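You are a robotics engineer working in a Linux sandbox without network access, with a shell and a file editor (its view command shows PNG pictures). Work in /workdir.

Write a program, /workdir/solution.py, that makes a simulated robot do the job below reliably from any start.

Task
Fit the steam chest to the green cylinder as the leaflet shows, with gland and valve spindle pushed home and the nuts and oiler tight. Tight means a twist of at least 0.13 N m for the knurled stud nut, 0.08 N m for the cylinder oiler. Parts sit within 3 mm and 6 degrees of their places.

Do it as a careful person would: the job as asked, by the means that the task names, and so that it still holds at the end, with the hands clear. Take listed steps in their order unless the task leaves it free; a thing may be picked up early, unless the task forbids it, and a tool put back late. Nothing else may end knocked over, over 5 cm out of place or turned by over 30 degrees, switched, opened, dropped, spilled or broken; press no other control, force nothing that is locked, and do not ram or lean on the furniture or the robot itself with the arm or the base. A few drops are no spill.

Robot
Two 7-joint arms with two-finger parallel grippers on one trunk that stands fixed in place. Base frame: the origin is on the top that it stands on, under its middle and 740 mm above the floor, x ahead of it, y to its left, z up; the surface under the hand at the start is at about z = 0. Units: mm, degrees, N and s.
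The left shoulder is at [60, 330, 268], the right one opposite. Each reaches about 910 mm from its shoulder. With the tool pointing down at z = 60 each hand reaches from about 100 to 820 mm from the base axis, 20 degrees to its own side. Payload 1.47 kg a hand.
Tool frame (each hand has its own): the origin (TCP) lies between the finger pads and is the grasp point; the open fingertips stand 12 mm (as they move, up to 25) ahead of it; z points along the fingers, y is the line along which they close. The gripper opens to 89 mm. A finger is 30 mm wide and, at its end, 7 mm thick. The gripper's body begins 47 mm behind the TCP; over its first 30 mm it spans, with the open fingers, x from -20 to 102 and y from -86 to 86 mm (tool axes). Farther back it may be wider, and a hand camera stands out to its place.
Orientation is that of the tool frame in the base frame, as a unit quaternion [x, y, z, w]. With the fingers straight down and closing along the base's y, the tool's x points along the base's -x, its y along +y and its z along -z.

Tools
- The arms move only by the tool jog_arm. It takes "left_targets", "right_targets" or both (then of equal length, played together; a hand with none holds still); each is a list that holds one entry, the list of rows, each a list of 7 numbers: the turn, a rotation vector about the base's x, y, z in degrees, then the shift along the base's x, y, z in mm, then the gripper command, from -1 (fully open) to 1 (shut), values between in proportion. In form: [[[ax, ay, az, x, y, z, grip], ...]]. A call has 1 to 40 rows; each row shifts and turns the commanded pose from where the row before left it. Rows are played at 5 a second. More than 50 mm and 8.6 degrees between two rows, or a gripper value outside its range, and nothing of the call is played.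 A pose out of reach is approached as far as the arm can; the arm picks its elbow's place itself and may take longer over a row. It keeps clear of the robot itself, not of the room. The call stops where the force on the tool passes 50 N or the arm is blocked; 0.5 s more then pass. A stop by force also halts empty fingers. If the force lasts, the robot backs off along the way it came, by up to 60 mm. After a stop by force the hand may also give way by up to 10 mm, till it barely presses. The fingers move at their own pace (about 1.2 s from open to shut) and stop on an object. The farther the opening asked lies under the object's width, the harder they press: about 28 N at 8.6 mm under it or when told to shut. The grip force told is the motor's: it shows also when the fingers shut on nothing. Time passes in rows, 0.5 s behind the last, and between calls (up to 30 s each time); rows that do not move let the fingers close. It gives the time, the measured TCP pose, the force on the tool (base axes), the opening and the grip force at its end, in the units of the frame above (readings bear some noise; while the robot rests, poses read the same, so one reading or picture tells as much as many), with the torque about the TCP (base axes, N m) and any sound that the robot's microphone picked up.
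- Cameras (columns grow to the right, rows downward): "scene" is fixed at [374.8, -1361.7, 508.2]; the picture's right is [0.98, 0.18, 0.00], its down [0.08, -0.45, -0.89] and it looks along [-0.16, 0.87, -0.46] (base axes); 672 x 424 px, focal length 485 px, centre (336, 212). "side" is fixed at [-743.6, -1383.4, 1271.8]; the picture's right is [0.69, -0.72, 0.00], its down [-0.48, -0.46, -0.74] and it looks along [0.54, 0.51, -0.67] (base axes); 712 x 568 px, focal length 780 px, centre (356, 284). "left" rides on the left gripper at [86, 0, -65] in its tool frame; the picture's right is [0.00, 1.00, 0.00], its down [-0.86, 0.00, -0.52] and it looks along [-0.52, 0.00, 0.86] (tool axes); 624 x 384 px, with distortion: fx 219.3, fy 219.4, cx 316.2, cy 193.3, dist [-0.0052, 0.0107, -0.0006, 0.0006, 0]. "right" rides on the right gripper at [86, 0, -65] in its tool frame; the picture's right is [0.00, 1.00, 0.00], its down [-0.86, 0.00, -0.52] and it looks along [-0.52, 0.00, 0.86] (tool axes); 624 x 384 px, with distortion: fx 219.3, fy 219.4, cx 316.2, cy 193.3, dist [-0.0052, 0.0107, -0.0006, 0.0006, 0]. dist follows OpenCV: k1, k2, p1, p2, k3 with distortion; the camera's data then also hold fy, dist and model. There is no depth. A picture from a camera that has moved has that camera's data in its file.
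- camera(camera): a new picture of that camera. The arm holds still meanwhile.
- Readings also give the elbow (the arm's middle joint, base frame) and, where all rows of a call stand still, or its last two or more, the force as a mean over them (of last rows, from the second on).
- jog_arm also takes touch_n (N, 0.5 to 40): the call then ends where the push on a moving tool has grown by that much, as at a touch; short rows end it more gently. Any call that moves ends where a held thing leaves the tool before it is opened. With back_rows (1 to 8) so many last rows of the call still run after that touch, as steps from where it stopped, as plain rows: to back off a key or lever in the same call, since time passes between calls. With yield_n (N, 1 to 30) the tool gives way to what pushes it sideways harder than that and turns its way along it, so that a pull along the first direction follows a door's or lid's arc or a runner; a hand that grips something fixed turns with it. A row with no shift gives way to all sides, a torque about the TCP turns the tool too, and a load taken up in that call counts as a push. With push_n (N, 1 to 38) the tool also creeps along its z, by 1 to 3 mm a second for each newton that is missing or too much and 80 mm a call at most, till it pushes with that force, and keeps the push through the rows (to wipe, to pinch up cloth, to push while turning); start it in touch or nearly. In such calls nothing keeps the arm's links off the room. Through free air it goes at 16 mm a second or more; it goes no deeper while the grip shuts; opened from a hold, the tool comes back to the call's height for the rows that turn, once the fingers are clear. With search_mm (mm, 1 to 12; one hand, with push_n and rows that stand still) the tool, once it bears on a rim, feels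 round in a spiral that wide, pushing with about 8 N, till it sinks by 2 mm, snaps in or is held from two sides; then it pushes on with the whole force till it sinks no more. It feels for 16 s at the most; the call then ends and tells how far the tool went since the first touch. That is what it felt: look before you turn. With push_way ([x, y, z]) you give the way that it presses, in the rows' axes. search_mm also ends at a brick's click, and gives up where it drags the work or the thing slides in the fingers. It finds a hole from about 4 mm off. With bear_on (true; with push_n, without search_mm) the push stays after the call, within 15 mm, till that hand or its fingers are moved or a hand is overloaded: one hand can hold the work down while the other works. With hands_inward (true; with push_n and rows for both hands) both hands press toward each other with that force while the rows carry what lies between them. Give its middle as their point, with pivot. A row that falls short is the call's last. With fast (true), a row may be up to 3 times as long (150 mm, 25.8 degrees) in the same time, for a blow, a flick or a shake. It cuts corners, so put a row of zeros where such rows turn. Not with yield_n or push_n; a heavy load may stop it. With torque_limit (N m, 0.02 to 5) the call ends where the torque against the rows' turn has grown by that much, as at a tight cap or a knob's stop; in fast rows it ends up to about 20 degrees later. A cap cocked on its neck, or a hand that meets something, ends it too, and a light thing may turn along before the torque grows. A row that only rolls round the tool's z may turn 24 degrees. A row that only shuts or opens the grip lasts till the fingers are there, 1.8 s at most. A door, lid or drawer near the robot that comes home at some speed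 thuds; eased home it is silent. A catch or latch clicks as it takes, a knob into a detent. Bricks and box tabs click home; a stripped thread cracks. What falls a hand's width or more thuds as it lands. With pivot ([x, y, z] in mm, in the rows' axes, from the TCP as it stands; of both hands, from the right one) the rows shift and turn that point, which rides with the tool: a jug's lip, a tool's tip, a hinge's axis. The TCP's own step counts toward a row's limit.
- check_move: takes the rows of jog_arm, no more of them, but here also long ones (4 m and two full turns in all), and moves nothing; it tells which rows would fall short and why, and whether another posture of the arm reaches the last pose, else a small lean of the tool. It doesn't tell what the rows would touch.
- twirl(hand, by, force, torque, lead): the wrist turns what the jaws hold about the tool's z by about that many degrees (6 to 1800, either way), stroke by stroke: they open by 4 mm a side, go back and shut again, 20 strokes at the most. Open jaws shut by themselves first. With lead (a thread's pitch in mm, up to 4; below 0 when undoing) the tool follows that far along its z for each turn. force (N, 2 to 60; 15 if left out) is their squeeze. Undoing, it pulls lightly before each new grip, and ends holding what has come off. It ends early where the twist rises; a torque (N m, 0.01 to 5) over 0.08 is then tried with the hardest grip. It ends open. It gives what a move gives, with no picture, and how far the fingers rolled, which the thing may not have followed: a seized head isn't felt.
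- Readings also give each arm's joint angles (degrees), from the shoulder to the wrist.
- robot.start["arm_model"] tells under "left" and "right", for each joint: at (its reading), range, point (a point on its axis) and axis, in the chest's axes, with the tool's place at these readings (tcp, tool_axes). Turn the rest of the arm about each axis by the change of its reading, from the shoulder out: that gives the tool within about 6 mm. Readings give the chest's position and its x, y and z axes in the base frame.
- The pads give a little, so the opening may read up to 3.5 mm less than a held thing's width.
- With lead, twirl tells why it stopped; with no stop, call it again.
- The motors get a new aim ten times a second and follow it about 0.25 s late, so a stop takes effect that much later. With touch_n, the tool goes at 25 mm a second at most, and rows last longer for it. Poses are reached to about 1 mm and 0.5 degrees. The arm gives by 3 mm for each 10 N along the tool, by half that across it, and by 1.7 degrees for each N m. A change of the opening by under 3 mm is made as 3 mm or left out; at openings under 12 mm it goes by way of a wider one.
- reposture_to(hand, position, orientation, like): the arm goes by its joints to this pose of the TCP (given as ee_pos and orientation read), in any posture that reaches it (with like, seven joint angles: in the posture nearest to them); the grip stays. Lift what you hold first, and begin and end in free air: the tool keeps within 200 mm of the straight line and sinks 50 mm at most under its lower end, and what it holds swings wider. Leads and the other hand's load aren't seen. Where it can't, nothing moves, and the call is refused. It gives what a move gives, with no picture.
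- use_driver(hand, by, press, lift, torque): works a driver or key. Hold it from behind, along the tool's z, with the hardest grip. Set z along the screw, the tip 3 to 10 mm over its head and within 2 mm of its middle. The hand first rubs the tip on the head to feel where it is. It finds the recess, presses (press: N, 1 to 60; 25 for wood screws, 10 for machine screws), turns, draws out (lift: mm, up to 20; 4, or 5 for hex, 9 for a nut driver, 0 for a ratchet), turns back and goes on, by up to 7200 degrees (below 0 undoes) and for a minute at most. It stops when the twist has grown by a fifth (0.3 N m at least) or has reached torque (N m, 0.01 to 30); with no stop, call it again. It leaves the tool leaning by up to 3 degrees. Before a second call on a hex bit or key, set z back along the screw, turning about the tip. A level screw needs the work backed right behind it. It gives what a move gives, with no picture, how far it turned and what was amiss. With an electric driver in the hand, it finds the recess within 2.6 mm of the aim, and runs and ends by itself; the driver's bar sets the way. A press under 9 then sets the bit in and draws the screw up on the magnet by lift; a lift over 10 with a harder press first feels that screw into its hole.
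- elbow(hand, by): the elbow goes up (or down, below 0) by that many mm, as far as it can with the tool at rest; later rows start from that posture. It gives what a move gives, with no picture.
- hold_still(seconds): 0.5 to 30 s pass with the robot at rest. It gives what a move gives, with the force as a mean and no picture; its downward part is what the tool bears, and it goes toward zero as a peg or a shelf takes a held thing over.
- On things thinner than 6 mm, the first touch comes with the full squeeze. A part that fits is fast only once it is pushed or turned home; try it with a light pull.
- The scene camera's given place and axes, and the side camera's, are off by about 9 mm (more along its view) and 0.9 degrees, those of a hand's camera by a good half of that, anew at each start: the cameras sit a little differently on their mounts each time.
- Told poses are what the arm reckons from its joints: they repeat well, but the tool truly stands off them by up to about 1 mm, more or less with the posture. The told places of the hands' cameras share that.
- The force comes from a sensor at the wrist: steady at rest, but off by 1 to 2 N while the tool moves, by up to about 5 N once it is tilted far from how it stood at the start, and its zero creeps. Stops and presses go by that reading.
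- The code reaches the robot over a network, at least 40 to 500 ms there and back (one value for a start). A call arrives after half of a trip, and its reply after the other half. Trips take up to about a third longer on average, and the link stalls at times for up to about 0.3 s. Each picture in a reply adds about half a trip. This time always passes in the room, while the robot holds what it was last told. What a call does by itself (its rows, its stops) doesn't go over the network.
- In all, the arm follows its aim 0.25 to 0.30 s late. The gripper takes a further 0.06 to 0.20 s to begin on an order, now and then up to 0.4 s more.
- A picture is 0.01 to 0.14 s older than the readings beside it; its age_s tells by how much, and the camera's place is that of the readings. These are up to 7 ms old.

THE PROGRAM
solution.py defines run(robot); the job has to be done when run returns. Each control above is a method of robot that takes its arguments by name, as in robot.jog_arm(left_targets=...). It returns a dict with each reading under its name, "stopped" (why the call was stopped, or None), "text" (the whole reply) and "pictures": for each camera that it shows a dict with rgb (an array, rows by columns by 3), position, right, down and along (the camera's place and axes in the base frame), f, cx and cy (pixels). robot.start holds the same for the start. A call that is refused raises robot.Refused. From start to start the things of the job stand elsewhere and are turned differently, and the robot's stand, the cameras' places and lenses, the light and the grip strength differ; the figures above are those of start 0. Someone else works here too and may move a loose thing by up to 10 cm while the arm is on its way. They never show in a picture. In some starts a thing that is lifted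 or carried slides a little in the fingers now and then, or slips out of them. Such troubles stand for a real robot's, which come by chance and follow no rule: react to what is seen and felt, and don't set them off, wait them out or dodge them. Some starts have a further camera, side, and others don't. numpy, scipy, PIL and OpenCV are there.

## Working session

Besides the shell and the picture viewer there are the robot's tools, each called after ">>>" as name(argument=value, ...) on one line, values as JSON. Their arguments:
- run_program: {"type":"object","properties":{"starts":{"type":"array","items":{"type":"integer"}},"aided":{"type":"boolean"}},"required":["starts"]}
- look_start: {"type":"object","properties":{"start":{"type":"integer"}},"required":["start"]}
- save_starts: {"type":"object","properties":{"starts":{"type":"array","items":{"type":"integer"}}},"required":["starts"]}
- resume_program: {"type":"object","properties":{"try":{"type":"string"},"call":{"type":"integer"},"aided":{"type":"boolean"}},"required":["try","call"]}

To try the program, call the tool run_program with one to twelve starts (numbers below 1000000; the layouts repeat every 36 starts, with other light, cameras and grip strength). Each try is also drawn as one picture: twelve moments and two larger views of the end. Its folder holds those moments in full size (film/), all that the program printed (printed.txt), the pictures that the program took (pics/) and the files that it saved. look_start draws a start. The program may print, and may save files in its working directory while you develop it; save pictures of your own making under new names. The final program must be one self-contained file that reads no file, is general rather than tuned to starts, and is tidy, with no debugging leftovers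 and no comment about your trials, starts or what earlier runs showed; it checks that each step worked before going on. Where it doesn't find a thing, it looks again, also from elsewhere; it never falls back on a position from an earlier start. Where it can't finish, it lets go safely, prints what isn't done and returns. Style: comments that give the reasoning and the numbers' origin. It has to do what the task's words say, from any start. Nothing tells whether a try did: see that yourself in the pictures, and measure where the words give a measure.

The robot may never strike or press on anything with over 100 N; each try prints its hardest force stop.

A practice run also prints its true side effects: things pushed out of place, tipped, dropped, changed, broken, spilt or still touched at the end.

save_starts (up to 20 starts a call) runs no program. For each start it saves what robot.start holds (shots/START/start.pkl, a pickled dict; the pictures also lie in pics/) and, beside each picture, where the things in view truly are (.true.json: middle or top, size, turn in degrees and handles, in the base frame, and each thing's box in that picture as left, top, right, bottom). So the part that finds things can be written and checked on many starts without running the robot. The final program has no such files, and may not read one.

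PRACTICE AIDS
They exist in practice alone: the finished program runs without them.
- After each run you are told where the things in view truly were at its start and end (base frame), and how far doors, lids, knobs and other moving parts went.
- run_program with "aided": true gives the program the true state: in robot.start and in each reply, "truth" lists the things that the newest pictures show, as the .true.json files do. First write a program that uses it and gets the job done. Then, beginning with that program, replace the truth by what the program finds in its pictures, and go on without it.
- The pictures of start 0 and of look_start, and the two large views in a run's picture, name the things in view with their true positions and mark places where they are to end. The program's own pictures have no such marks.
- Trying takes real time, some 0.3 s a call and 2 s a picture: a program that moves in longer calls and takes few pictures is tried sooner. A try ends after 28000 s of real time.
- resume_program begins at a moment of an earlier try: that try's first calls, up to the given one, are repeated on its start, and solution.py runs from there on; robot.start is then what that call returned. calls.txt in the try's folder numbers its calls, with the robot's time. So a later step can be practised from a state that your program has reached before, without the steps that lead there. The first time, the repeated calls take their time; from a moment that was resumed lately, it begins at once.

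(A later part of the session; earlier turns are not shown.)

```bash
cd /workdir; cat src/d_motion.py src/e_plan.py
```

```text
# ------------------------------------------------------------------------------------------
# Moving the arms
# ------------------------------------------------------------------------------------------
class Setback(Exception):
    """A step did not go as planned. It may be tried again."""


class FellShort(Setback):
    """The arm did not get where it was sent."""


DOWN = pose(pitch=180)
WRIST = 247             # how far the last joint lies behind the TCP


def tool_pose(xyz, yaw, lean=0, roll=0):
    """Fingers down. At yaw 0 the camera is on the side of -x; a lean lowers the camera."""
    return pose(xyz, yaw, -lean, roll) @ DOWN


def attitude(tool):
    """Yaw, lean and roll, as tool_pose takes them."""
    m = tool @ DOWN
    return np.degrees([np.arctan2(m[1, 0], m[0, 0]), np.arcsin(np.clip(m[2, 0], -1, 1)),
                       np.arctan2(m[2, 1], m[2, 2])])


class Ground:
    """The height of all that stands on the bench, on a millimetre grid. The hands come from
    above, so this is all that is needed to keep them clear."""
    CORNER, SIZE = np.array([-300, -1300]), np.array([1200, 2600])
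    RING = np.array([(0, 0)] + [(np.cos(a), np.sin(a)) for a in np.arange(8) * np.pi / 4])

    def __init__(self, things, heights=None):
        self.z = np.zeros(self.SIZE, np.float32)
        solids = [apply(t.pose, corners) for t in things for _, corners, _ in t.shape.solids]
        for corners in sorted(solids, key=lambda c: c[:, 2].max()):
            cells = ((corners[:, :2] - self.CORNER)[:, ::-1] * 16).astype(np.int32)
            cv2.fillConvexPoly(self.z, cv2.convexHull(cells), corners[:, 2].max(), shift=4)
        if heights is not None:
            np.maximum(self.z, heights, out=self.z)

    def height(self, points, margin=0):
        """The greatest height within margin of each point."""
        cells = points[..., None, :2] + margin * self.RING - self.CORNER + 0.5
        i, j = np.moveaxis(np.clip(cells, 0, self.SIZE - 1).astype(int), -1, 0)
        return self.z[i, j].max(-1)

    def room(self, points, margin):
        """How far the points may sink, if they keep margin away from things sideways."""
        return (points[..., 2] - self.height(points, margin)).min(-1)


class Arm:
    CRUISE = 200        # an empty hand's height: 25 mm of finger and 15 to spare over the oiler

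    def __init__(self, robot, side):
        self.robot, self.side, self.reply = robot, side, robot.start
        model = robot.start["arm_model"][side]
        self.shoulder = np.add(robot.start["chest position"], model["point"][0])
        self.roll_sign = np.sign(np.dot(model["axis"][6], model["tool_axes"][2]))
        self.told_mount = inv(self.tool) @ camera_pose(robot.start["pictures"][side])
        self.mount_error, self.calibrated = np.eye(4), False
        self.mat_colour = np.array([-0.25, 0, 4.4])     # as View.colours last measured it
        self.aim, self.landings = self.tool, 1      # the pose that the motors were last told
        self.opening = FULL_OPENING
        self.holding = self.in_hand = None          # a Thing, and its pose in the tool frame
        self.held_width = self.taken_from = None    # as it was taken: the opening, and its pose
        self.way_out = None                         # from a seat: the pose to withdraw to
        self.parked = False

    @property
    def tool(self):
        rotation = Rotation.from_quat(self.reply[self.side + "_orientation"]).as_matrix()
        return rigid(rotation, self.reply[self.side + "_ee_pos"])

    @property
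    def width(self):
        return self.reply[self.side + "_width"]

    @property
    def force(self):
        return np.array(self.reply[self.side + "_force"], float)

    @property
    def wrench(self):
        """The force and the torque on the tool."""
        return np.array([self.force, self.reply[self.side + "_wrist_torque"]], float)

    @property
    def roll(self):
        """The last joint's angle, counted about the tool's z."""
        return self.roll_sign * self.reply[self.side + "_joint angles"][6]

    def look(self):
        return View(self.robot.camera(camera=self.side)["pictures"][self.side], self)

    def rows(self, start, poses, step, angle):
        grip = float(np.clip(1 - 2 * self.opening / FULL_OPENING, -1, 1))
        rows = []
        for a, b in zip([start] + poses, poses):
            shift, degrees = difference(a, b)
            count = max(1, int(np.ceil(max(norm(shift) / step, norm(degrees) / angle) - 1e-6)))
            rows += [[*map(float, np.r_[degrees, shift] / count), grip]] * count
        return rows

    def take_reply(self, reply, touching):
        """Keep track of the commanded pose. The joints move in steps, so single readings
        scatter by 0.3 mm about it; in free air their running mean tells it better."""
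        self.reply, self.parked = reply, False
        shift, degrees = difference(self.aim, self.tool)
        fell_short = not touching and (norm(shift) > 4 or norm(degrees) > 2)
        if reply["stopped"] or fell_short:
            self.aim, self.landings = self.tool, 0
        elif not touching:
            self.landings = min(self.landings + 1, 5)
            self.aim = moved(self.aim, shift / self.landings, degrees / self.landings)
        if self.holding:
            self.holding.pose = self.tool @ self.in_hand
            if "left the tool" in (reply["stopped"] or "") or self.width < self.held_width - 6:
                part, self.holding = self.holding, None
                part.lost = True
                raise Setback(f"the {part.kind} slipped out of the fingers")
        if "passed its limit" in (reply["stopped"] or ""):
            raise Setback("the hand met something")
        if "leant on" in reply["text"] and not touching:
            raise FellShort("the arm met something")
        if fell_short and not reply["stopped"]:
            raise FellShort("the arm fell short of its aim")

    def move(self, *poses, step=40, angle=8, touching=False, **options):
        """Go through the poses in straight lines. Returns why the call ended early, or None."""
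        rows = self.rows(self.aim, list(poses), step, angle)
        for first in range(0, len(rows), 40):
            for row in rows[first:first + 40]:
                self.aim = moved(self.aim, row[3:6], row[:3])
            reply = self.robot.jog_arm(**{self.side + "_targets": [rows[first:first + 40]]},
                                       **options)
            self.take_reply(reply, touching)
            if reply["stopped"]:
                return reply["stopped"]
        return None

    def shift(self, by, **options):
        return self.move(moved(self.aim, by), **options)

    def true_up(self, goal):
        """The arm stops up to 1 mm off its aim; take that out, as far as the readings show it."""
        for _ in range(3):
            shift = (goal - self.tool)[:3, 3] * (1, 1, 0)
            if norm(shift) > 0.35:
                self.shift(np.clip(0.8 * shift, -1, 1), touching=True)

    def press(self, poses, newtons, way, **options):
        """Go through poses while the robot's force control keeps up a push along a way."""
        stopped = self.move(*poses, push_n=newtons, push_way=[float(c) for c in way],
                            touching=True, **options)
        self.aim = moved(self.aim, ((self.tool - self.aim)[:3, 3] @ way) * way)
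        return stopped

    def wiggle(self, way, radius):
        """Push a part lightly along a way while it circles three times, out and back in, and
        rocks a little, so that it passes over the place where it drops in."""
        a = unit(np.cross(way, Y if abs(way[2]) > 0.5 else Z))
        b, phases = np.cross(way, a), np.linspace(0, np.pi, 25)[1:]
        self.press([moved(self.aim, radius * abs(np.sin(t)) ** 0.7
                          * (np.cos(6 * t) * a + np.sin(6 * t) * b), 0.4 * np.sin(10 * t) * way)
                    for t in phases], 3, way)

    def relax(self, zero, way, turning=True):
        """Follow what has pushed the tool across a way, or twisted it, since the wrench read
        zero. The arm gives by 1.5 to 3 mm for 10 N, and by 1.7 degrees for each N m."""
        force, torque = self.wrench - zero
        force, torque = force - (force @ way) * way, (torque @ way) * way * turning
        if norm(force) > 1 or norm(torque) > 0.08:
            self.move(moved(self.aim, np.clip(0.2 * force, -2, 2), 1.7 * torque), touching=True)

    def grip(self, opening):
        self.opening = float(np.clip(opening, 0, FULL_OPENING))
        self.move(self.aim, touching=True)

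    def twirl(self, degrees, twist, pitch):
        """Screw down what is between the fingers. Returns whether it took the twist."""
        self.holding = None
        self.take_reply(self.robot.twirl(hand=self.side, by=degrees, force=20, torque=twist,
                                         lead=pitch), touching=True)
        self.aim, self.opening = self.tool, self.width
        return "rose to the torque" in (self.reply["stopped"] or "")

    def can_follow(self, poses):
        """Ask the robot whether the arm reaches all of these poses, one after the other."""
        for step in (60, 120, 240):     # check_move takes long rows, but no more than 40
            kept = [self.aim]
            for here, following in zip(poses, poses[1:]):
                (shift, degrees), onward = difference(kept[-1], here), difference(here, following)
                corner = min(norm(shift), norm(onward[0])) > 3 and \
                    angle_between(shift, onward[0]) > 50
                if corner or norm(shift) + 2 * norm(degrees) > step:
                    kept.append(here)
            if len(kept) <= 40:
                rows = self.rows(self.aim, kept[1:] + poses[-1:], 1e4, 180)
                try:
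                    reply = self.robot.check_move(**{self.side + "_targets": [rows]})
                except self.robot.Refused:
                    return False
                return "fall short" not in reply["text"]
        return False

    def usual_roll(self, tool):
        """About where the last joint stands at a pose, with the elbow up."""
        return wrap(heading(tool[:3, 3] - self.shoulder) + 180 - attitude(tool)[0])

    def out_in_the_open(self, place):
        """A place moved ahead until the hand can turn freely there: 260 mm from the arm's
        own column, 200 mm from the other arm's and from the mast at the origin."""
        place = np.array(place, float)
        x, y = self.shoulder[:2]
        for column_x, column_y, radius in ((x, y, 260), (x, -y, 200), (0, 0, 200)):
            if abs(place[1] - column_y) < radius:
                place[0] = max(place[0], column_x + np.sqrt(radius ** 2
                                                            - (place[1] - column_y) ** 2))
        return place

    def routes(self, start, roll, goal, ground, body, cruise=0):
        """Ways from start to goal, one for each way round that the wrist may have: each is a
        list of poses and the wrist's roll at its end. The hand leaves the columns before it
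        turns, and keeps its body (points in the tool frame) 15 mm clear of the ground."""
        a, b = (np.r_[m[:3, 3], attitude(m)] for m in (start, goal))
        usual = roll + wrap(self.usual_roll(start) - roll)
        swing = wrap(heading(b[:3] - self.shoulder) - heading(a[:3] - self.shoulder))
        final = self.usual_roll(goal)
        finals = [f for f in (final, final - 360 * np.sign(final)) if abs(f) < 215]
        for final in sorted(finals, key=lambda f: abs(f - usual) * (abs(f) < 185) + 9 * abs(f)
                            * (abs(f) >= 185)):
            b[3] = a[3] + swing - (final - usual)
            turning = abs(b[3] - a[3]) > 30
            stops, open_legs = [a, b], []
            if turning or norm(b[:2] - a[:2]) > 110:
                leave, enter = self.out_in_the_open(a), self.out_in_the_open(b)
                upright = [g * (1, 1, 1, 1, 0, 0) if turning and abs(g[4]) > 20 else g
                           for g in (leave, enter)]
                stops, open_legs = [a, leave, *upright, enter, b], [1, 2, 3]
            places, in_the_open = [a], [False]
            for leg, (p, q) in enumerate(zip(stops, stops[1:])):
                count = int(np.ceil(max(norm((q - p)[:2]) / 36, norm((q - p)[3:]) / 7.6)))
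                for t in np.arange(1, count + 1) / max(count, 1):
                    place = p + (q - p) * t
                    places.append(self.out_in_the_open(place) if leg in open_legs else place)
                    in_the_open.append(leg in open_legs)
            places = np.array(places)
            places[:, 2] = self.heights(places, np.array(in_the_open), a[2], b[2], ground, body,
                                        cruise)
            poses = [tool_pose(p[:3], *p[3:]) for p in places]
            yield poses[int(places[0, 2] < a[2] + 1):] + [goal] * int(
                places[-1, 2] > b[2] + 0.01 or len(places) == 1), final

    @staticmethod
    def heights(places, in_the_open, first, last, ground, body, cruise):
        """The tool's height along a way. The arm cuts corners by some 30 mm, so it rises that
        much ahead of a high thing, and it does not dip between two of them."""
        run = np.r_[0, np.cumsum(norm(np.diff(places[:, :2], axis=0), axis=1))]
        needed = np.array([15 - ground.room(apply(tool_pose(p[:3] * (1, 1, 0), *p[3:]), body), 15)
                           for p in places])
        apart = np.abs(run[:, None] - run)
        z = (needed - 1.5 * np.maximum(apart - 36, 0)).max(1)
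        z[[0, -1]] = needed[[0, -1]]
        climb = np.minimum(first + 1.5 * run, last + 1.5 * (run[-1] - run))
        z = np.maximum(z, np.where(in_the_open, np.minimum(climb, cruise), 0))
        z = np.maximum(z, np.maximum(first - 1.2 * run, last - 1.2 * (run[-1] - run)))
        return np.minimum(np.maximum.accumulate(z), np.maximum.accumulate(z[::-1])[::-1])

    def body(self, load=None):
        """Points on the hand, and on a load (a Thing in the tool frame)."""
        points = hand_shape(round(self.opening)).skin
        if load is None and self.holding:
            load = self.holding.at(self.in_hand)
        return points if load is None else np.vstack([points, apply(load.pose, load.shape.skin)])

    def travel(self, goal, ground, then=()):
        """Go to a pose over whatever lies between; False if the arm can't, or can't go on to
        the poses in then. A load is carried low, so that it can't fall far."""
        cruise = 0 if self.holding else self.CRUISE
        for poses, _ in self.routes(self.aim, self.roll, goal, ground, self.body(), cruise):
            if self.can_follow(poses + list(then)):
                way = [self.aim] + poses
                try:
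                    stopped = self.move(*poses, step=49, angle=8.5)
                except FellShort:
                    # It keeps farther from the robot than the check foresaw: back out again.
                    reached = np.argmin([norm(np.r_[difference(self.tool, at)]) for at in way])
                    self.move(*way[reached::-1][:5], touching=True)
                    self.aim = self.tool
                    return False
                if stopped:
                    raise Setback(stopped)
                return True
        return False

    def strain(self, tool):
        """How awkward a pose is likely to be for this arm; infinite if it is out of reach."""
        return self.strain_at(apply(tool, -WRIST * Z)) + 0.6 * max(0, abs(self.usual_roll(tool)) - 140)

    def strain_at(self, wrist):
        """The same for a place of the last joint. That reaches 724 mm from the shoulder, and
        check_move lets it come no nearer than some 190 mm to either column's axis."""
        wrist = wrist - self.shoulder
        radius = norm(wrist[:2])
        stretch = np.hypot(radius - 76, wrist[2]) + 76
        # The forearm also has to pass the mast, and the other arm's column with its bulky joints.
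        mast, other = (norm(foot - np.clip(foot @ wrist[:2] / radius ** 2, 0, 1) * wrist[:2])
                       for foot in ((-50, 0) - self.shoulder[:2], -2 * self.shoulder[:2] * (0, 1)))
        if stretch > 730 or min(radius, other) < 180 or mast < 80:
            return np.inf
        return (0.6 * max(0, 250 - radius) + 0.3 * max(0, stretch - 620) + 0.02 * radius
                + 0.8 * max(0, 160 - mast) + 0.6 * max(0, 260 - other))


# ------------------------------------------------------------------------------------------
# Choosing a grip
# ------------------------------------------------------------------------------------------
def patch(xs=(0,), ys=(0,), zs=(0,)):
    return np.array(list(itertools.product(xs, ys, zs)), float)


# A hold is a closing direction and a width, and the points where the pads may bear (all in the
# part's frame). The pad has to reach some way beyond such a point for it to count, and may stand
# up to slide mm off their middle. The less handy holds have a cost.
Hold = collections.namedtuple("Hold", "across width points reach slide cost", defaults=(24, 0))

# A gasket that lies flat leaves no room below its edges, and level fingertips ride over them.
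# Leaning fingers catch it with their lowest corners, which are set down beside its middle.
PINCH = Hold(Y, 58, patch(), 0, cost=60)
HOLDS = {
    "gasket": [Hold(Y, 58, patch(xs=range(-42, 43, 2)), 2.5), PINCH,
               *(Hold(Y, 14, patch(xs=range(-28, 29, 2), ys=[y]), 2.5, 8, 25) for y in (-22, 22))],
    "valve": [Hold(Y, 28, patch(xs=range(-14, 15, 2), zs=range(7, 22, 2)), 1),
              Hold(X, 30, patch(ys=range(-13, 14, 2), zs=range(7, 22, 2)), 1, cost=1)],
    "chest": [Hold(Y, 58, patch(range(-42, 43, 3), zs=range(9, 26, 3)), 1),
              *(Hold(Y, 14, patch(range(-27, 28, 3), [y], range(9, 26, 3)), 1, 8, 25)
                for y in (-22, 22)),
              *(Hold(Z, 26, patch(range(-30, 31, 3), y + np.arange(-6, 7, 3), [13]), 1, cost=25)
                for y in (-22, 22))],
    "gland": [Hold(across, 23, patch(xs=range(1, 14)), 4) for across in Shape.spokes(X, 6)[:3]],
    "spindle": [Hold(across, 15, patch(xs=range(1, 24)), 4) for across in Shape.spokes(X, 6)[:3]],
    "cover": [Hold(Y, 58, patch(xs=range(-42, 43, 2), zs=(3, 4.5, 6)), 1)],
    "nut": [Hold(across, 17.6, patch(zs=range(3, 12)), 1) for across in Shape.spokes(Z, 12)[:6]],
    "oiler": [Hold(across, 25.6, patch(zs=range(17, 31)), 3)
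              for across in Shape.spokes(Z, 12)[:6]],
}
LEANS = (0, 10, -10, 20, -20, 30, -30, 43, -43, 55, -55)

# The grip is the tool's pose in the part's frame. The part has to be let go lift above its
# goal if the fingers would otherwise touch down first.
Plan = collections.namedtuple("Plan", "arm hold grip opening goal lift")


def above(tool, distance=55):
    """A pose to come down from, sliding along the pads. From 55 mm, the camera sees the part
    ahead of the fingers."""
    across = tool[:3, 1]
    return moved(tool, distance * unit(Z - across[2] * across))


@functools.lru_cache(maxsize=None)
def finger_points(*openings):
    """The leading edges of the fingers, at each of some openings."""
    rim = [(x, y, 0) for x in (-15, -7.5, 0, 7.5, 15) for y in (0, 7)]
    rim += [(x, 14, -8) for x in (-12, 0, 12)]
    rim += [(x, y, z) for x in (-15, 15) for y in (0, 7) for z in (-6, -12, -20, -30)]
    return np.array([(x, side * (opening / 2 + y), tip_reach(opening) + z)
                     for opening in openings for side in (-1, 1) for x, y, z in rim])


def pad_places(hold, frame, centred):
    """Ways to shift the tool from a frame so that the pads bear well, and what each costs."""
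    if hold is PINCH:
        return np.array([(15 * np.sign(frame[2, 0]), 0, -tip_reach(hold.width))]), np.zeros(1)
    points, slide = apply(inv(frame), hold.points)[:, ::2], 0 if centred else hold.slide
    slides, depths = (a.ravel() for a in np.meshgrid(np.arange(-slide, slide + 1, 2.0),
                                                    np.arange(-8, 18, 1.0)))
    bears = (np.abs(points[:, 0] - slides[:, None]) <= 15 - hold.reach / 2) \
        & (points[:, 1] <= depths[:, None] - hold.reach + 0.01)
    share = bears / np.maximum(bears.sum(1, keepdims=True), 1)
    middle = share @ points
    # What keeps a part from swinging between the pads is the length along which they bear.
    length = np.sqrt(12 * np.maximum((share @ points ** 2 - middle ** 2).sum(1), 1e-6))
    # The farther they reach past it, the more surely they have it.
    spare = depths - points[:, 1].min()
    cost = (150 / length + 12 * (1 - bears.sum(1) / max(bears.sum(1).max(), 1)) + 0.1 * depths
            + 0.3 * np.abs(middle[:, 0] - slides) + 0.5 * np.abs(middle[:, 0])
            + np.maximum(0, 14 - spare))
    good = length > 5
    return np.c_[slides, 0 * slides, depths - tip_reach(hold.width)][good], cost[good]


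def ways_to_take(thing, hold, frame, ground, screwed):
    """Where the pads can go so that the hand is clear of what is around a part: rows of a cost,
    an opening and a shift from the frame."""
    shifts, cost = pad_places(hold, frame, screwed)
    start, rows = thing.pose @ frame, [np.zeros((0, 5))]
    for gap, extra in [(4, 0)] if hold is PINCH else [(7, 0), (4, 10)]:
        widths = hold.width + gap * np.arange(3)
        room = ground.room(apply(start, finger_points(*widths) + shifts[:, None]), 0.5 * gap)
        clear = room >= (-0.8 if hold is PINCH else 1.5)
        # The gripper's body only needs a rough check: one for every 6 mm along the pads.
        for band in np.unique(shifts[clear, 0] // 6):
            these = clear & (shifts[:, 0] // 6 == band)
            if body_clear(start @ pose(shifts[these][cost[these].argmin()]), widths[2], ground):
                rows.append(np.c_[cost + extra, 0 * cost + widths[2], shifts][these])
    return np.vstack(rows)


def body_clear(tool, opening, ground):
    skin = hand_shape(round(opening)).skin
    return ground.room(apply(tool, skin[skin[:, 2] < -25]), 5) > 5


def complete_plan(arm, thing, hold, frame, goal, ways, ground):
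    """Of the ways to take a part, the best one that is also clear at the goal, with its cost."""
    ways = ways[np.argsort(ways[:, 0])[:200]]
    points = finger_points(hold.width, hold.width + 8) + ways[:, None, 2:]
    lift = np.maximum((-0.8 if hold is PINCH else 1.5)
                      - ground.room(apply(goal @ frame, points), 2.5), 0)
    # A gasket is gripped past its underside, so it has to fall the last bit along the studs.
    cost = np.where(lift > (12 if thing.kind == "gasket" else 0) + 0.01, np.inf,
                    ways[:, 0] + 25 * ((lift > 0) & (goal[2, 3] + lift > SHOULDER - 1.5)))
    best = cost.argmin()
    grip, opening = frame @ pose(ways[best, 2:]), ways[best, 1]
    if cost[best] == np.inf or not body_clear(goal @ grip, opening, ground):
        return np.inf, None
    return cost[best], Plan(arm, hold, grip, opening, goal, lift[best])


def plans(arms, thing, goals, ground, screwed=False):
    """Ways to take a part and bring it to one of the goals, each a pose with a cost, without
    letting go in between; the best first. One to be screwed on is gripped along its axis."""
    queue = []
    for hold, side, lean in itertools.product(HOLDS[thing.kind], (-1, 1), LEANS):
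        across = side * thing.pose[:3, :3] @ hold.across
        roll = 90 - angle_between(across, Z)
        start = pose(apply(thing.pose, hold.points.mean(0)), heading(across) - 90, roll=roll) \
            @ tool_pose(ORIGIN, 0, lean)
        frame = inv(thing.pose) @ start
        if abs(roll) > 45 or screwed and frame[2, 2] > -0.999 \
                or hold is PINCH and not 14 < angle_between(frame[:3, 2], -Z) < 33:
            continue
        # Checking for room takes time, so it is put off until a plan's turn has come.
        ways = functools.cache(functools.partial(ways_to_take, thing, hold, frame, ground, screwed))
        # Leaning back from the spindle's head, the camera can see its tip.
        blind = thing.kind == "spindle" and (frame[0, 2] > -0.3 or frame[0, 0] < 0)
        for arm in arms:
            effort = 12 if arm.parked else min(10, 0.2 * norm(difference(arm.aim, start)[1]))
            effort += arm.strain(start) + 0.3 * abs(lean) + 0.5 * abs(roll) + 35 * blind + hold.cost
            effort += 150 * sum(other is arm and norm(difference(at, start)[1]) < 8
                                for other, at in thing.failed_grips)
            for goal, extra in goals if effort < np.inf else ():
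                end = goal @ frame
                if abs(end[2, 1]) < 0.1 and end[2, 2] < -0.5:
                    cost = effort + extra + arm.strain(end) + 0.3 * angle_between(end[:3, 2], -Z)
                    queue.append((cost, len(queue), None, (arm, thing, hold, frame, goal), ways))
    heapq.heapify(queue)
    while queue and queue[0][0] < np.inf:
        cost, number, plan, draft, ways = heapq.heappop(queue)
        if plan:
            yield plan
        elif len(ways()):
            extra, plan = complete_plan(*draft, ways(), ground)
            heapq.heappush(queue, (cost + extra, number, plan, None, None))
```

```bash
cd /workdir; cat src/c_find.py; cat dev/q9.py dev/run.py dev/shim.py dev/ed.py
```

```text
# ------------------------------------------------------------------------------------------
# Finding the parts
# ------------------------------------------------------------------------------------------
COUNTS = {"cylinder": 1, "gasket": 2, "valve": 1, "chest": 1, "gland": 1, "spindle": 1,
          "cover": 1, "nut": 4, "oiler": 1}
KEY_COLOUR = {"cylinder": "steel", "gasket": "copper", "valve": "bronze", "chest": "steel",
              "gland": "brass", "spindle": "steel", "cover": "green", "nut": "brass",
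              "oiler": "brass"}
STANDS = {"gasket": "rack", "spindle": "rest"}


def lying(kind, pitch=0, roll=0):
    """A part's pose when it lies on the mat, tipped that way."""
    at = pose(pitch=pitch, roll=roll)
    return moved(at, -apply(at, SHAPES[kind].corners)[:, 2].min() * Z)


# How each part can lie, and after how many degrees of yaw it looks the same again. The first
# way is the one in which it is laid out; it may come to lie in the others later.
RESTING = {
    "cylinder": [(pose(), 360)],
    "gasket": [(pose(20 * Z), 180), (pose(), 180)],
    "valve": [(pose(), 180), (lying("valve", roll=90), 360), (lying("valve", 90), 360),
              (lying("valve", roll=180), 180)],
    "chest": [(pose(), 180), (lying("chest", roll=90), 360), (lying("chest", 90), 360)],
    "gland": [(lying("gland"), 360), (lying("gland", 90), 60)],
    "spindle": [(pose(25 * Z), 360), (lying("spindle", -2.5), 360)],
    "cover": [(pose(), 180), (lying("cover", roll=149), 360), (lying("cover", 160), 360),
              (lying("cover", 90), 360)],
    "nut": [(pose(), 1), (lying("nut", 90), 180)],
    "oiler": [(lying("oiler", 86), 360), (pose(), 1)],
}


def scale(view, thing):
    """Pixels per millimetre at a thing."""
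    return view.focal[0] / max(apply(inv(view.camera), thing.centre)[2], 30)


def silhouette(view, thing, unhidden, border):
    """A thing drawn on a cutout of the picture with a border of some millimetres: the colours'
    numbers, which of those pixels show, and the cutout's slices."""
    pixels = view.pixels(apply(thing.pose, thing.shape.corners))
    border = border * scale(view, thing) + 2
    low = np.clip(pixels.min(0) - border, 0, view.size - 1).astype(int)
    high = np.clip(pixels.max(0) + border, low + 1, view.size).astype(int)
    canvas = np.zeros((high - low)[::-1], np.uint8)
    view.paint(thing, canvas, low)
    cutout = slice(low[1], high[1]), slice(low[0], high[0])
    return canvas, unhidden[cutout], cutout


def likeness(view, thing, unhidden):
    """How well a thing's colours fill its outline and end there, from 0 to 1. Small patches
    count for more than their area, as it is they that tell one end from the other."""
    canvas, shows, cutout = silhouette(view, thing, unhidden, 6)
    total, weights = 0.0, 1e-6
    for number, colour in enumerate(COLOURS[1:], 2):
        mine = shows & (canvas == number)
        if mine.any():
            seen, area = view.colours[colour][cutout], mine.sum()
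            spilt = seen[shows & (canvas == 0)].sum() * (colour == KEY_COLOUR.get(thing.kind))
            total += np.sqrt(area) * seen[mine].sum() / (area + spilt)
            weights += np.sqrt(area)
    return float(total / weights)


def share_in_sight(view, thing, others):
    return view.shows(apply(thing.pose, thing.shape.skin[::3]), others).mean()


def on_our_mat(view, thing, unhidden):
    """The other kits on the bench and the leaflet's drawings have the same colours, but
    they are not surrounded by the blue mat."""
    canvas, shows, cutout = silhouette(view, thing, unhidden, 25)
    around = shows & (canvas == 0)
    return around.any() and view.colours["mat"][cutout][around].mean() > 0.3


def blobs(view, colour, unhidden):
    """The middle and the area of each patch of a colour."""
    mask = ((view.colours[colour] > 0.4) & unhidden).astype(np.uint8)
    _, _, stats, middles = cv2.connectedComponentsWithStats(mask)
    return [(middle, area) for middle, area in zip(middles[1:], stats[1:, 4]) if area > 30]


def lay_on(view, thing, middle, unhidden):
    """Shift a thing along the bench until its key colour has its middle at a pixel. Returns
    the area that this colour then covers."""
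    area = 0
    for _ in range(2):
        canvas, shows, cutout = silhouette(view, thing, unhidden, 0)
        rows, columns = np.nonzero(shows & (canvas == COLOURS.index(KEY_COLOUR[thing.kind]) + 1))
        area = len(rows)
        if area:
            now = columns.mean() + cutout[1].start, rows.mean() + cutout[0].start
            level = thing.centre[2]
            thing.pose = moved(thing.pose, view.on_level(middle, level) - view.on_level(now, level))
    return area


def nudge(view, thing, unhidden):
    """Shift and turn a thing for as long as its colours fit better."""
    step, best = 0.08 * thing.shape.radius, likeness(view, thing, unhidden)
    for own_shift, yaw in ((X, 0), (Y, 0), (ORIGIN, 4), (X, 0), (Y, 0)):
        for sign in (-1, 1):
            for _ in range(5):
                shift = turn(heading(thing.pose[:, 0]) * Z) @ own_shift * step * sign
                trial = thing.at(pose(thing.centre + shift, sign * yaw) @ pose(-thing.centre)
                                 @ thing.pose)
                score = likeness(view, trial, unhidden)
                if score <= best:
                    break
                best, thing.pose = score, trial.pose


def sliding(thing, shift=2.0, degrees=3.0, rise=0.0):
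    """The motions of a thing that rests on something level, in the form that fit_edges takes."""
    back, middle = thing.pose[:3, :3].T, thing.shape.middle
    up = back @ Z
    return np.array([np.r_[shift * back @ X, ORIGIN], np.r_[shift * back @ Y, ORIGIN],
                     np.r_[rise * up, ORIGIN],
                     np.r_[np.radians(degrees) * np.cross(middle, up), degrees * up]]).T


def sharpen(view, thing, others=()):
    """Take a thing's pose from where its colours put it to where its edges are."""
    pixel = 1 / scale(view, thing)
    reach = 3 * pixel + 0.06 * thing.shape.radius
    view.scan(thing, lattice((X, reach, 0.75 * pixel), (Y, reach, 0.75 * pixel)),
              lattice((Z, 9, 3)), others)
    fit_edges([view], {thing: sliding(thing)}, others, reaches=(2, 1.5))


def stand_agrees(view, thing, known):
    """A gasket or the spindle lies raised if, and only if, there is wood under it."""
    if thing.kind not in STANDS:
        return True
    level = RESTING[thing.kind][0][0][2, 3]
    stand = Thing(STANDS[thing.kind], pose((*thing.pose[:2, 3], level), heading(thing.pose[:, 0])))
    return (likeness(view, stand, view.unhidden([thing, *known])) > 0.25) == on_stand(thing)


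def on_stand(thing):
    return thing.kind in STANDS and 15 < thing.pose[2, 3] < 30


def perched(thing):
    """Whether a part lies on or against something other than the mat or its stand."""
    return not any(angle_between(thing.pose[2, :3], resting[2, :3]) < 1
                   and abs(thing.pose[2, 3] - resting[2, 3]) < 0.5
                   for resting, _ in RESTING[thing.kind])


def find(view, kinds, known=(), as_laid_out=False):
    """The parts of these kinds that a view shows, other than the known things. A true match
    scores 1.3 to 1.9 for colours and edges together; chance matches stay below."""
    unhidden, found = view.unhidden(known), []
    patches = {colour: blobs(view, colour, unhidden) for colour in map(KEY_COLOUR.get, kinds)}
    for kind in kinds:
        for (middle, area), (way, (resting, period)) in itertools.product(
                patches[KEY_COLOUR[kind]], enumerate(RESTING[kind][:1 if as_laid_out else None])):
            centre = apply(resting, SHAPES[kind].middle)
            spot = view.on_level(middle, centre[2])
            tries = [Thing(kind, pose(spot, yaw) @ pose(-centre) @ resting)
                     for yaw in range(0, period, 8 if kind == "spindle" else 15)]
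            if norm(spot - view.camera[:3, 3]) > 520 \
                    or not 0.35 < lay_on(view, tries[0], middle, unhidden) / area < 3.5:
                continue
            for thing in tries[1:]:
                lay_on(view, thing, middle, unhidden)
            tries.sort(key=lambda thing: -likeness(view, thing, unhidden))
            if likeness(view, tries[0], unhidden) < 0.3 or not on_our_mat(view, tries[0], unhidden):
                continue
            # The colours of the likeliest may fit nearly as well when turned; the edges decide.
            turned = [t for t in tries if norm(difference(t.pose, tries[0].pose)[1]) > 50]
            for thing in [tries[0]] + turned[:1]:
                nudge(view, thing, unhidden)
                sharpen(view, thing, known)
                colours, edges = likeness(view, thing, unhidden), view.support(thing, known)
                thing.score = colours + edges - 0.05 * (way > 0)
                if thing.score > 1.1 and edges > 0.35 and stand_agrees(view, thing, known) \
                        and share_in_sight(view, thing, known) > 0.6:
                    found.append(thing)
    return best_apart(found)


def overlap(a, b):
    """Whether one thing's middle lies within the other, or within 8 mm of it."""
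    def within(thing, point):
        own, corners = apply(inv(thing.pose), point), thing.shape.corners
        return (own > corners.min(0) - 8).all() and (own < corners.max(0) + 8).all()
    return within(a, np.r_[b.centre[:2], a.centre[2]]) or within(b, np.r_[a.centre[:2], b.centre[2]])


def best_apart(things):
    """Of things that claim the same spot, only the one with the best score. A piece of a large
    part can pass for a small part, so size counts too."""
    kept = []
    for thing in sorted(things, key=lambda t: -t.score - 0.004 * t.shape.radius):
        if not any(overlap(thing, other) for other in kept):
            kept.append(thing)
    return kept


def evidence(view, known):
    """For each colour's number, how much each pixel speaks for an unknown thing of that colour,
    rather than for the mat or a known thing. A known thing may hide it, so it counts less."""
    canvas = np.zeros(view.rgb.shape[:2], np.uint8)
    for thing in sorted(known, key=lambda t: t.centre[2]):
        if apply(inv(view.camera), thing.centre)[2] > 0:
            view.paint(thing, canvas)
    seen = np.array([view.colours["mat"], np.maximum(view.colours["steel"], 0.5)]
                    + [view.colours[colour] for colour in COLOURS[1:]], np.float32)
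    expected = np.max([cv2.dilate((canvas == number).astype(np.uint8), np.ones((3, 3))) * picture
                       for number, picture in enumerate(seen)], 0)
    gain = np.maximum(seen - expected - 0.15, np.where(canvas > 0, -0.25, -0.8))
    return (gain * (view.unhidden() & view.inside(np.indices(view.size).T))).astype(np.float32)


def look_up(view, gain, numbers, points):
    column, row = np.moveaxis(np.clip(view.pixels(points) + 0.5, 0, view.size - 1).astype(int), -1, 0)
    return gain[numbers, row, column]


def likely_places(views, gains, shape, around):
    """The four places within 180 mm where the views agree best on an unexplained patch of a
    shape's size, in each of its main colours."""
    places = lattice((X, 180, 6), (Y, 180, 6), (Z, 78, 6)) + (*around[:2], 82)
    numbers = np.flatnonzero(np.bincount(shape.surface[2]) > 0.1 * len(shape.surface[2]))
    votes = np.zeros(len(places))
    for view, gain in zip(views, gains):
        blur = 0.4 * shape.radius * view.focal[0] / 220
        patches = np.array([cv2.GaussianBlur(g, (0, 0), blur) - cv2.GaussianBlur(g, (0, 0), 3 * blur)
                            for g in np.maximum(gain[numbers], 0)])
        vote = look_up(view, patches, np.arange(len(numbers))[:, None], places)
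        votes += np.sqrt(np.maximum(vote, 0)).prod(0) ** (1 / len(numbers))
    chosen = []
    for _ in range(4):
        chosen.append(places[votes.argmax()])
        votes[norm(places - chosen[-1], axis=1) < shape.radius + 10] = 0
    return np.array(chosen)


def colour_fit(views, gains, shape, rotations, centres):
    """For many poses at once: the evidence that the shape covers, per usual area of it."""
    points, normals, numbers, shown = shape.surface
    points = (points - shape.middle) @ rotations.transpose(0, 2, 1) + centres[:, None]
    total = 0
    for view, gain in zip(views, gains):
        eye = unit(np.einsum("hji,hj->hi", rotations, view.camera[:3, 3] - centres))
        areas = np.maximum(eye @ normals.T, 0) * shown[(eye @ DIRECTIONS.T).argmax(1)]
        total += 4 * (areas * look_up(view, gain, numbers, points)).mean(1)
    return total / len(views)


def evolve(views, gains, shape, rotations, places, axes):
    """Start from each rotation near one of the places, and improve the best 24 of these poses
    by random changes that grow smaller, turning about the given axes only. Returns those poses
    and their colour_fit, the best first."""
    rng, kept, brood = np.random.default_rng(0), 24, 24
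    size = 2 + 0.12 * shape.radius
    centres = rng.choice(places, len(rotations)) + size * rng.normal(size=(len(rotations), 3))
    best = np.argsort(-colour_fit(views, gains, shape, rotations, centres))[:kept]
    for spread in np.geomspace(1, 0.1, 14):
        shifts, turns = spread * rng.normal(size=(2, kept * brood, 3)) \
            * (np.arange(kept * brood) % brood > 0)[:, None]
        centres = centres[best].repeat(brood, 0) + 0.7 * size * shifts
        rotations = Rotation.from_rotvec(12 * turns * axes, degrees=True).as_matrix() \
            @ rotations[best].repeat(brood, 0)
        scores = colour_fit(views, gains, shape, rotations, centres)
        best = scores.reshape(kept, brood).argmax(1) + brood * np.arange(kept)
    return [(rigid(rotations[i], centres[i]) @ pose(-shape.middle), scores[i])
            for i in sorted(best, key=lambda i: -scores[i])]


def make_out(views, kind, around, known):
    """Find a part that may have fallen anyhow, from views from several sides; None if they
    don't show it. It is taken to lie in one of its usual ways unless another fits clearly better."""
    shape, gains = SHAPES[kind], [evidence(view, known) for view in views]
    places, found = likely_places(views, gains, shape, around), []
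    searches = [(np.array([turn(yaw * Z) @ at[:3, :3] for yaw in np.arange(0, 360, 0.6)]), Z)
                for at in {at[2, :3].tobytes(): at for at, _ in RESTING[kind]}.values()]
    for rotations, axes in searches + [(Rotation.random(4000, random_state=0).as_matrix(), X + Y + Z)]:
        level, tried = axes is Z, []
        for at, colours in evolve(views, gains, shape, rotations, places, axes):
            if len(tried) < (2 if level else 5) and colours > 0.1 and all(
                    norm(np.r_[difference(at, other)]) > 12 for other in tried):
                tried.append(at)
                thing = Thing(kind, at)
                if kind == "gasket" and at[2, 2] < 0:       # it is the same on both sides
                    thing.pose = at @ pose(2 * Z, roll=180)
                fit_edges(views, {thing: sliding(thing, rise=2) if level else [2, 2, 2, 4, 4, 4]},
                          known, reaches=(5, 4, 3, 2, 1.5))
                for resting, _ in RESTING[kind] if level else ():
                    drop = thing.pose[2, 3] - resting[2, 3]
                    if angle_between(thing.pose[2, :3], resting[2, :3]) < 1 and abs(drop) < 2.5:
                        thing.pose = moved(thing.pose, -drop * Z)
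                edges = np.mean(sorted(view.support(thing, known) for view in views)[-2:])
                colours = colour_fit(views, gains, shape, thing.pose[None, :3, :3],
                                     thing.centre[None])[0]
                thing.score = edges + colours + 0.08 * level + 0.08 * (not perched(thing))
                thing.detail = (edges, colours, level)
                if edges > 0.4 and colours > 0.1:
                    found.append(thing)
    make_out.found = found
    return max(found, key=lambda thing: thing.score, default=None)


def rod_end(views, cylinder):
    """1 if the piston rod is at the cylinder's +x end, -1 if at the other. It leaves the end
    cover through a brass nut."""
    votes = sum(end * view.sample("brass", apply(cylinder.pose, [(63 * end, 0, 51)])).sum()
                for view in views for end in (-1, 1))
    return 1 if votes >= 0 else -1


def bore_end(view, chest, others=()):
    """1 if the view shows the chest's bore at its +x end, -1 if at the other, 0 if it can't
    tell. The bore is a grey patch, 12.4 mm wide, in one of the two green end faces."""
    eye = apply(inv(chest.pose), view.camera[:3, 3])
    end = int(np.sign(eye[0]))
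    middle = np.array([end * PLATE[0], 0, 13])
    bore, beside = (apply(chest.pose, [middle + (0, y, z) for y in ys for z in (-2, 0, 2)])
                    for ys in ((-3, 0, 3), (-16, -13, 13, 16)))
    height = 12.4 * end * unit(eye - middle)[0] * scale(view, chest)
    if height < 4 or not view.shows(np.vstack([bore, beside]),
                                    [other for other in others if other is not chest]).all():
        return 0
    bore, beside = view.sample("green", bore).mean(), view.sample("green", beside).mean()
    return 0 if beside < 0.8 else end if bore < 0.4 else -end if bore > 0.9 else 0


def map_the_rest(views, things):
    """Heights, on Ground's grid, of what stands on the bench besides the known things.

    Whatever no view shows as bare mat is an obstacle. The large pale ones are leaflets, which
    lean back from their front edge and rise by 1.4 mm for each millimetre. The others are
    pieces of other kits, about 30 mm high."""
    cell = 5
    grid = np.moveaxis(np.indices(Ground.SIZE // cell), 0, -1) * cell + Ground.CORNER + cell / 2
    points = np.dstack([grid, np.zeros(grid.shape[:2])])
    looked_at, blue, green, pale = np.zeros((4, *grid.shape[:2]), np.uint8)
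    for view in views:
        pixels = view.pixels(points)
        column, row = np.moveaxis(np.clip(pixels.round().astype(int), 0, view.size - 1), -1, 0)
        shows = view.inside(pixels) & view.unhidden()[row, column] \
            & (norm(points - view.camera[:3, 3], axis=2) < 640)
        looked_at |= shows
        for seen, colour in ((blue, "mat"), (green, "green"), (pale, "steel")):
            mask = cv2.erode((view.colours[colour] > 0.4).astype(np.uint8), np.ones((3, 3)))
            _, labels, stats, _ = cv2.connectedComponentsWithStats(mask)
            seen |= shows & ((labels > 0) & (stats[labels, 4] > 1500))[row, column]
    known = (Ground(things).height(points) > 0).astype(np.uint8)
    # Closing by 100 mm bridges the drawings; opening by as much leaves nothing but leaflets.
    paper = cv2.morphologyEx(pale & ~blue & ~known & (grid[..., 0] > 280), cv2.MORPH_CLOSE,
                             np.ones((21, 21))) & ~blue
    paper = cv2.morphologyEx(paper, cv2.MORPH_OPEN, np.ones((15, 21)))
    heights = np.minimum(1.4 * cell * np.cumsum(np.maximum.accumulate(paper), 0), 200)
    # A part also hides a strip of mat beside it, which is no obstacle.
    pieces = looked_at & ~blue & ~green & ~cv2.dilate(known, np.ones((11, 11)))
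    pieces = cv2.morphologyEx(pieces, cv2.MORPH_OPEN, np.ones((3, 3))) * (grid[..., 0] > 0)
    heights = np.maximum(cv2.dilate(heights, np.ones((3, 3))), 30 * pieces)
    return np.kron(heights, np.ones((cell, cell))).astype(np.float32)
from lib import *
import lay
class FR:
    def __init__(s,st): s.start=st
def feasible(job,arm,tool,op):
    w=apply(tool,-WRIST*Z); r=[norm((w-a.shoulder)[:2]) for a in job.arms]
    sk=apply(tool,hand_shape(round(op)).skin); sk=sk[(apply(inv(tool),sk)[:,2]>-200)&(sk[:,2]<330)]
    return min(r)>195 and abs(arm.usual_roll(tool))<174 and min(norm((sk-a.shoulder)[:,:2],axis=1).min() for a in job.arms)>66
def rig(job,log):
    """pretend to move"""
    for a in job.arms:
        a.travel=lambda goal,g,then=(),a=a: all(feasible(job,a,t,a.opening) for t in [goal,*then]) or bool(log.append('x'))
        def mv(*p,a=a,**k): a.aim=p[-1]; a.reply=dict(a.reply,**{a.side+'_ee_pos':p[-1][:3,3]})
        a.move=mv
    job.use=lambda a:None
    def pick(part,goals,screwed=False):
        for pl in plans(job.arms,part,goals,job.ground(part,True),screwed):
            if feasible(job,pl.arm,part.pose@pl.grip,pl.opening) and feasible(job,pl.arm,pl.goal@pl.grip,pl.opening):
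                log.append(f"{pl.arm.side[0]}{attitude(part.pose@pl.grip)[1]:.0f}/{attitude(pl.goal@pl.grip)[1]:.0f}"+('w' if pl.hold.cost>5 else '')+('g' if pl.opening-pl.hold.width<9 else '')+' '); part.stand=None; job.cur=part; return pl
            log.append('x')
    job.pick_up=pick; job.lift=lambda a:None
    def put(arm,goal): job.cur.pose=goal; return True
    job.put_down=put
    sh=job.shove
    def shove(p): log.append('SHOVE '); sh(p)
    job.shove=shove
def note(*a): pass
import builtins
if __name__=='__main__':
  globals()['note']=note; Bench.shove.__globals__['note']=note
  for s in map(int,sys.argv[1:]):
    job=Job(FR(pickle.load(open(f'/workdir/shots/{s}/start.pkl','rb')))); T=[x for x in map(from_truth,lay.things(s)) if x]
    c=[t for t in T if t.kind=='cylinder']
    if not c: print(s,'no cylinder'); continue
    job.cylinder=c[0]; job.parts=[t for t in T if t.kind!='cylinder']; out=[]; log=[]; rig(job,log)
    for p in job.parts:
        if on_stand(p): p.stand=Thing(STANDS[p.kind],p.pose); job.stands.append(p.stand)
    for a in job.arms: a.parked=True
    for step in STEPS:
        P=job.loose(step.kind)
        if not P: continue
        p=min(P,key=lambda p:norm(p.centre-job.cylinder.centre)); t0=time.time(); log.clear()
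        try: pl,seat=job.fetch(p,step.seats,step.twist>0)
        except Setback as e: log.append('FAIL'); seat=step.seats[0]
        txt=''.join(log).strip()
        import re; txt=re.sub(r'x{3,}',lambda m:f'x{len(m[0])}:',txt)
        if not re.fullmatch(r'[lr]-?\d+/-?\d+',txt) or time.time()-t0>5: out.append(f'{step.kind[:4]} {txt}'+(f' [{time.time()-t0:.0f}s]' if time.time()-t0>5 else ''))
        job.parts.remove(p); job.fitted.append(p); p.pose=job.cylinder.pose@seat
    print(s,f'({len(job.fitted)})','; '.join(out),flush=True)
import traceback, base64
SPY=None
def note(*a):
    if a[0]=='=====':
        SPY.note(*a,'cpu %.0f real %.0f'%(_time.process_time(),_time.time()-SPY.t0))
        if a[1]>=LAST: raise Enough()
        if SPY.job.ready and not any(x.holding for x in SPY.job.arms): dump(SPY.job,a[1],SPY)
    else: SPY.note('   #',*a)
    if a[0]=='SETBACK' and not isinstance(a[1],Setback): SPY.note(traceback.format_exc())
class Enough(BaseException): pass
def dump(job,k,spy):
    def th(t): return (t.kind,t.pose,t.lost,t.step and [s.name for s in STEPS].index(t.step.name),t.stand and job.stands.index(t.stand))
    st=dict(cyl=job.cylinder.pose,parts=[th(t) for t in job.fitted+job.parts],stands=[(s.kind,s.pose) for s in job.stands],heights=job.heights[::5,::5].astype(np.uint8),bore=job.bore_known,
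      arms=[{n:getattr(a,n) for n in ('mount_error','mat_colour','aim','landings','opening','parked','told_mount','shoulder','roll_sign')} for a in job.arms])
    pickle.dump(st,open('s%02d_%d.pkl'%(k,spy.n),'wb'))
def restore(job,robot,st):
    job.arms=[]
    for side,d in zip(('left','right'),st['arms']):
        a=Arm.__new__(Arm); a.__dict__.update(d); a.robot=robot; a.side=side; a.holding=a.in_hand=a.way_out=a.taken_from=None; a.calibrated=True; job.arms.append(a)
    r=robot.hold_still(seconds=.5)
    for a in job.arms: a.reply=r
    job.left,job.right=job.arms; job.columns=[Thing("column", pose(a.shoulder * (1, 1, 0))) for a in job.arms]+[Thing("mast",pose())]
    job.cylinder=Thing('cylinder',st['cyl']); job.parts=[]; job.fitted=[]; job.stands=[Thing(k,p) for k,p in st['stands']]; job.searches=0; job.ready=True
    for k,p,lost,s,sd in st['parts']:
        t=Thing(k,p); t.lost=lost; t.step=None if s is None else STEPS[s]; t.stand=None if sd is None else job.stands[sd]; (job.parts if s is None else job.fitted).append(t)
    job.heights=np.kron(st['heights'],np.ones((5,5))).astype(np.float32); job.bore_known=st['bore']
_init=Job.__init__
def __init(job,robot):
    if STATE:
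        import zlib; restore(job,robot,pickle.loads(zlib.decompress(base64.b64decode(STATE))))
    else: _init(job,robot)
    SPY.arms={a.side:a for a in job.arms}; SPY.job=job
Job.__init__=__init
_run=run
def run(robot):
    global SPY
    SPY=spy=Spy(robot)
    try: _run(spy)
    except Enough: pass
    except Exception as e:
        spy.note(traceback.format_exc()); print('CRASH',repr(e))
    print(round(spy.clock),'s; real',round(_time.time()-spy.t0),'cpu',round(_time.process_time()))


# ---- dev shim ----
import pickle, time as _time, os as _os
np.set_printoptions(precision=2, suppress=True, linewidth=170)
def ps(m): return np.r_[m[:3,3],Rotation.from_matrix(m[:3,:3]).as_euler('ZYX',degrees=True)]
def tp(m): return np.r_[m[:3,3],attitude(m)]
KIND={'green cylinder':'cylinder','copper gasket':'gasket','slide valve':'valve','steam chest':'chest','brass gland':'gland','valve spindle':'spindle','chest cover':'cover','knurled stud nut':'nut','cylinder oiler':'oiler'}
def from_truth(t):
    k=KIND.get(t['name'])
    if not k: return None
    R=pose(yaw=t['yaw'])
    if k=='oiler' and t['tilt']>45: R=pose(yaw=t['yaw']+180,pitch=86)
    mid=SHAPES[k].middle if k!='cylinder' else np.array([19,0,65])
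    R[:3,3]=np.array(t['centre'])-R[:3,:3]@mid
    return Thing(k,R)
class Spy:
    def __init__(s,r):
        s.r=r; s.start=r.start; s.Refused=r.Refused; s.n=0; s.log=open('log.txt','w'); s.truth=r.start.get('truth',[]); s.clock=0; s.t0=_time.time(); s.arms={}; s.npic=0; s.job=None
    def note(s,*a): print(*a,file=s.log,flush=True)
    def __getattr__(s,name):
        f=getattr(s.r,name)
        def call(**k):
            s.n+=1
            try: r=f(**k)
            except s.Refused as e:
                s.note(s.n,name,'REFUSED',e); raise
            s.clock=r.get('clock',s.clock)
            if r.get('truth'): s.truth=r['truth']
            h=k.get('hand') or k.get('camera') or ('left' if 'left_targets' in k else 'right')
            o={a:(np.round(b,2).tolist() if not isinstance(b,(str,bool)) else b) for a,b in k.items() if 'targets' not in a and a not in('hand','camera')}
            if name=='camera':
                a=s.arms.get(h); s.npic+=1
                d={'picture':r['pictures'][h],'truth':r.get('truth'),'side':h}
                if a: d.update(width=a.width,told_mount=a.told_mount,mount_error=a.mount_error,holding=a.holding and a.holding.kind,in_hand=a.in_hand)
                j=getattr(s,'job',None)
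                if j and j.cylinder: d['things']=[(t.kind,t.pose,[x.name for x in STEPS].index(t.step.name) if t.step else 'lost' if t.lost else None) for t in [j.cylinder]+j.fitted+j.parts+j.stands]
                ok,png=cv2.imencode('.png',d['picture']['rgb']); d['picture']=dict(d['picture'],rgb=png)
                pickle.dump(d,open('v%04d.pkl'%s.n,'wb')); s.note(s.n,'camera',h)
            elif name=='check_move': s.note(s.n,'check',h,len(k[h+'_targets'][0]),r['text'][:170].replace('\n',' '))
            elif h+'_ee_pos' in r:
                m=rigid(Rotation.from_quat(r[h+'_orientation']).as_matrix(),r[h+'_ee_pos']); a=s.arms.get(h)
                ex=[l for l in r['text'].split('\n') if not l.startswith(('left','right','chest','clock','stopped','stops so','joints allow'))]
                s.note(s.n,'%.0fs'%s.clock,name[:5],h[0],len(k[h+'_targets'][0]) if h+'_targets' in k else '',o or '',tp(m).round(1),'e',(m[:3,3]-a.aim[:3,3]).round(1) if a else '','F',r[h+'_force'],'T',r[h+'_wrist_torque'],'w',r[h+'_width'],'J7',r[h+'_joint angles'][6],'el',round(r[h+'_elbow'][2]),(r['stopped'] or '')[:100],ex or '')
            return r
        return call
def sub(f,a,b,n=1):
    f='/workdir/src/'+f; s=open(f).read(); assert a in s,(f,a); open(f,'w').write(s.replace(a,b,n))
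def between(f,a,b,new):
    f='/workdir/src/'+f; s=open(f).read(); i=s.index(a); j=s.index(b,i) if b else len(s); open(f,'w').write(s[:i]+new+s[j:])
A,B,C,D,E,F,G='a_shapes.py b_edges.py c_find.py d_motion.py e_plan.py f_job.py g_steps.py'.split()
```

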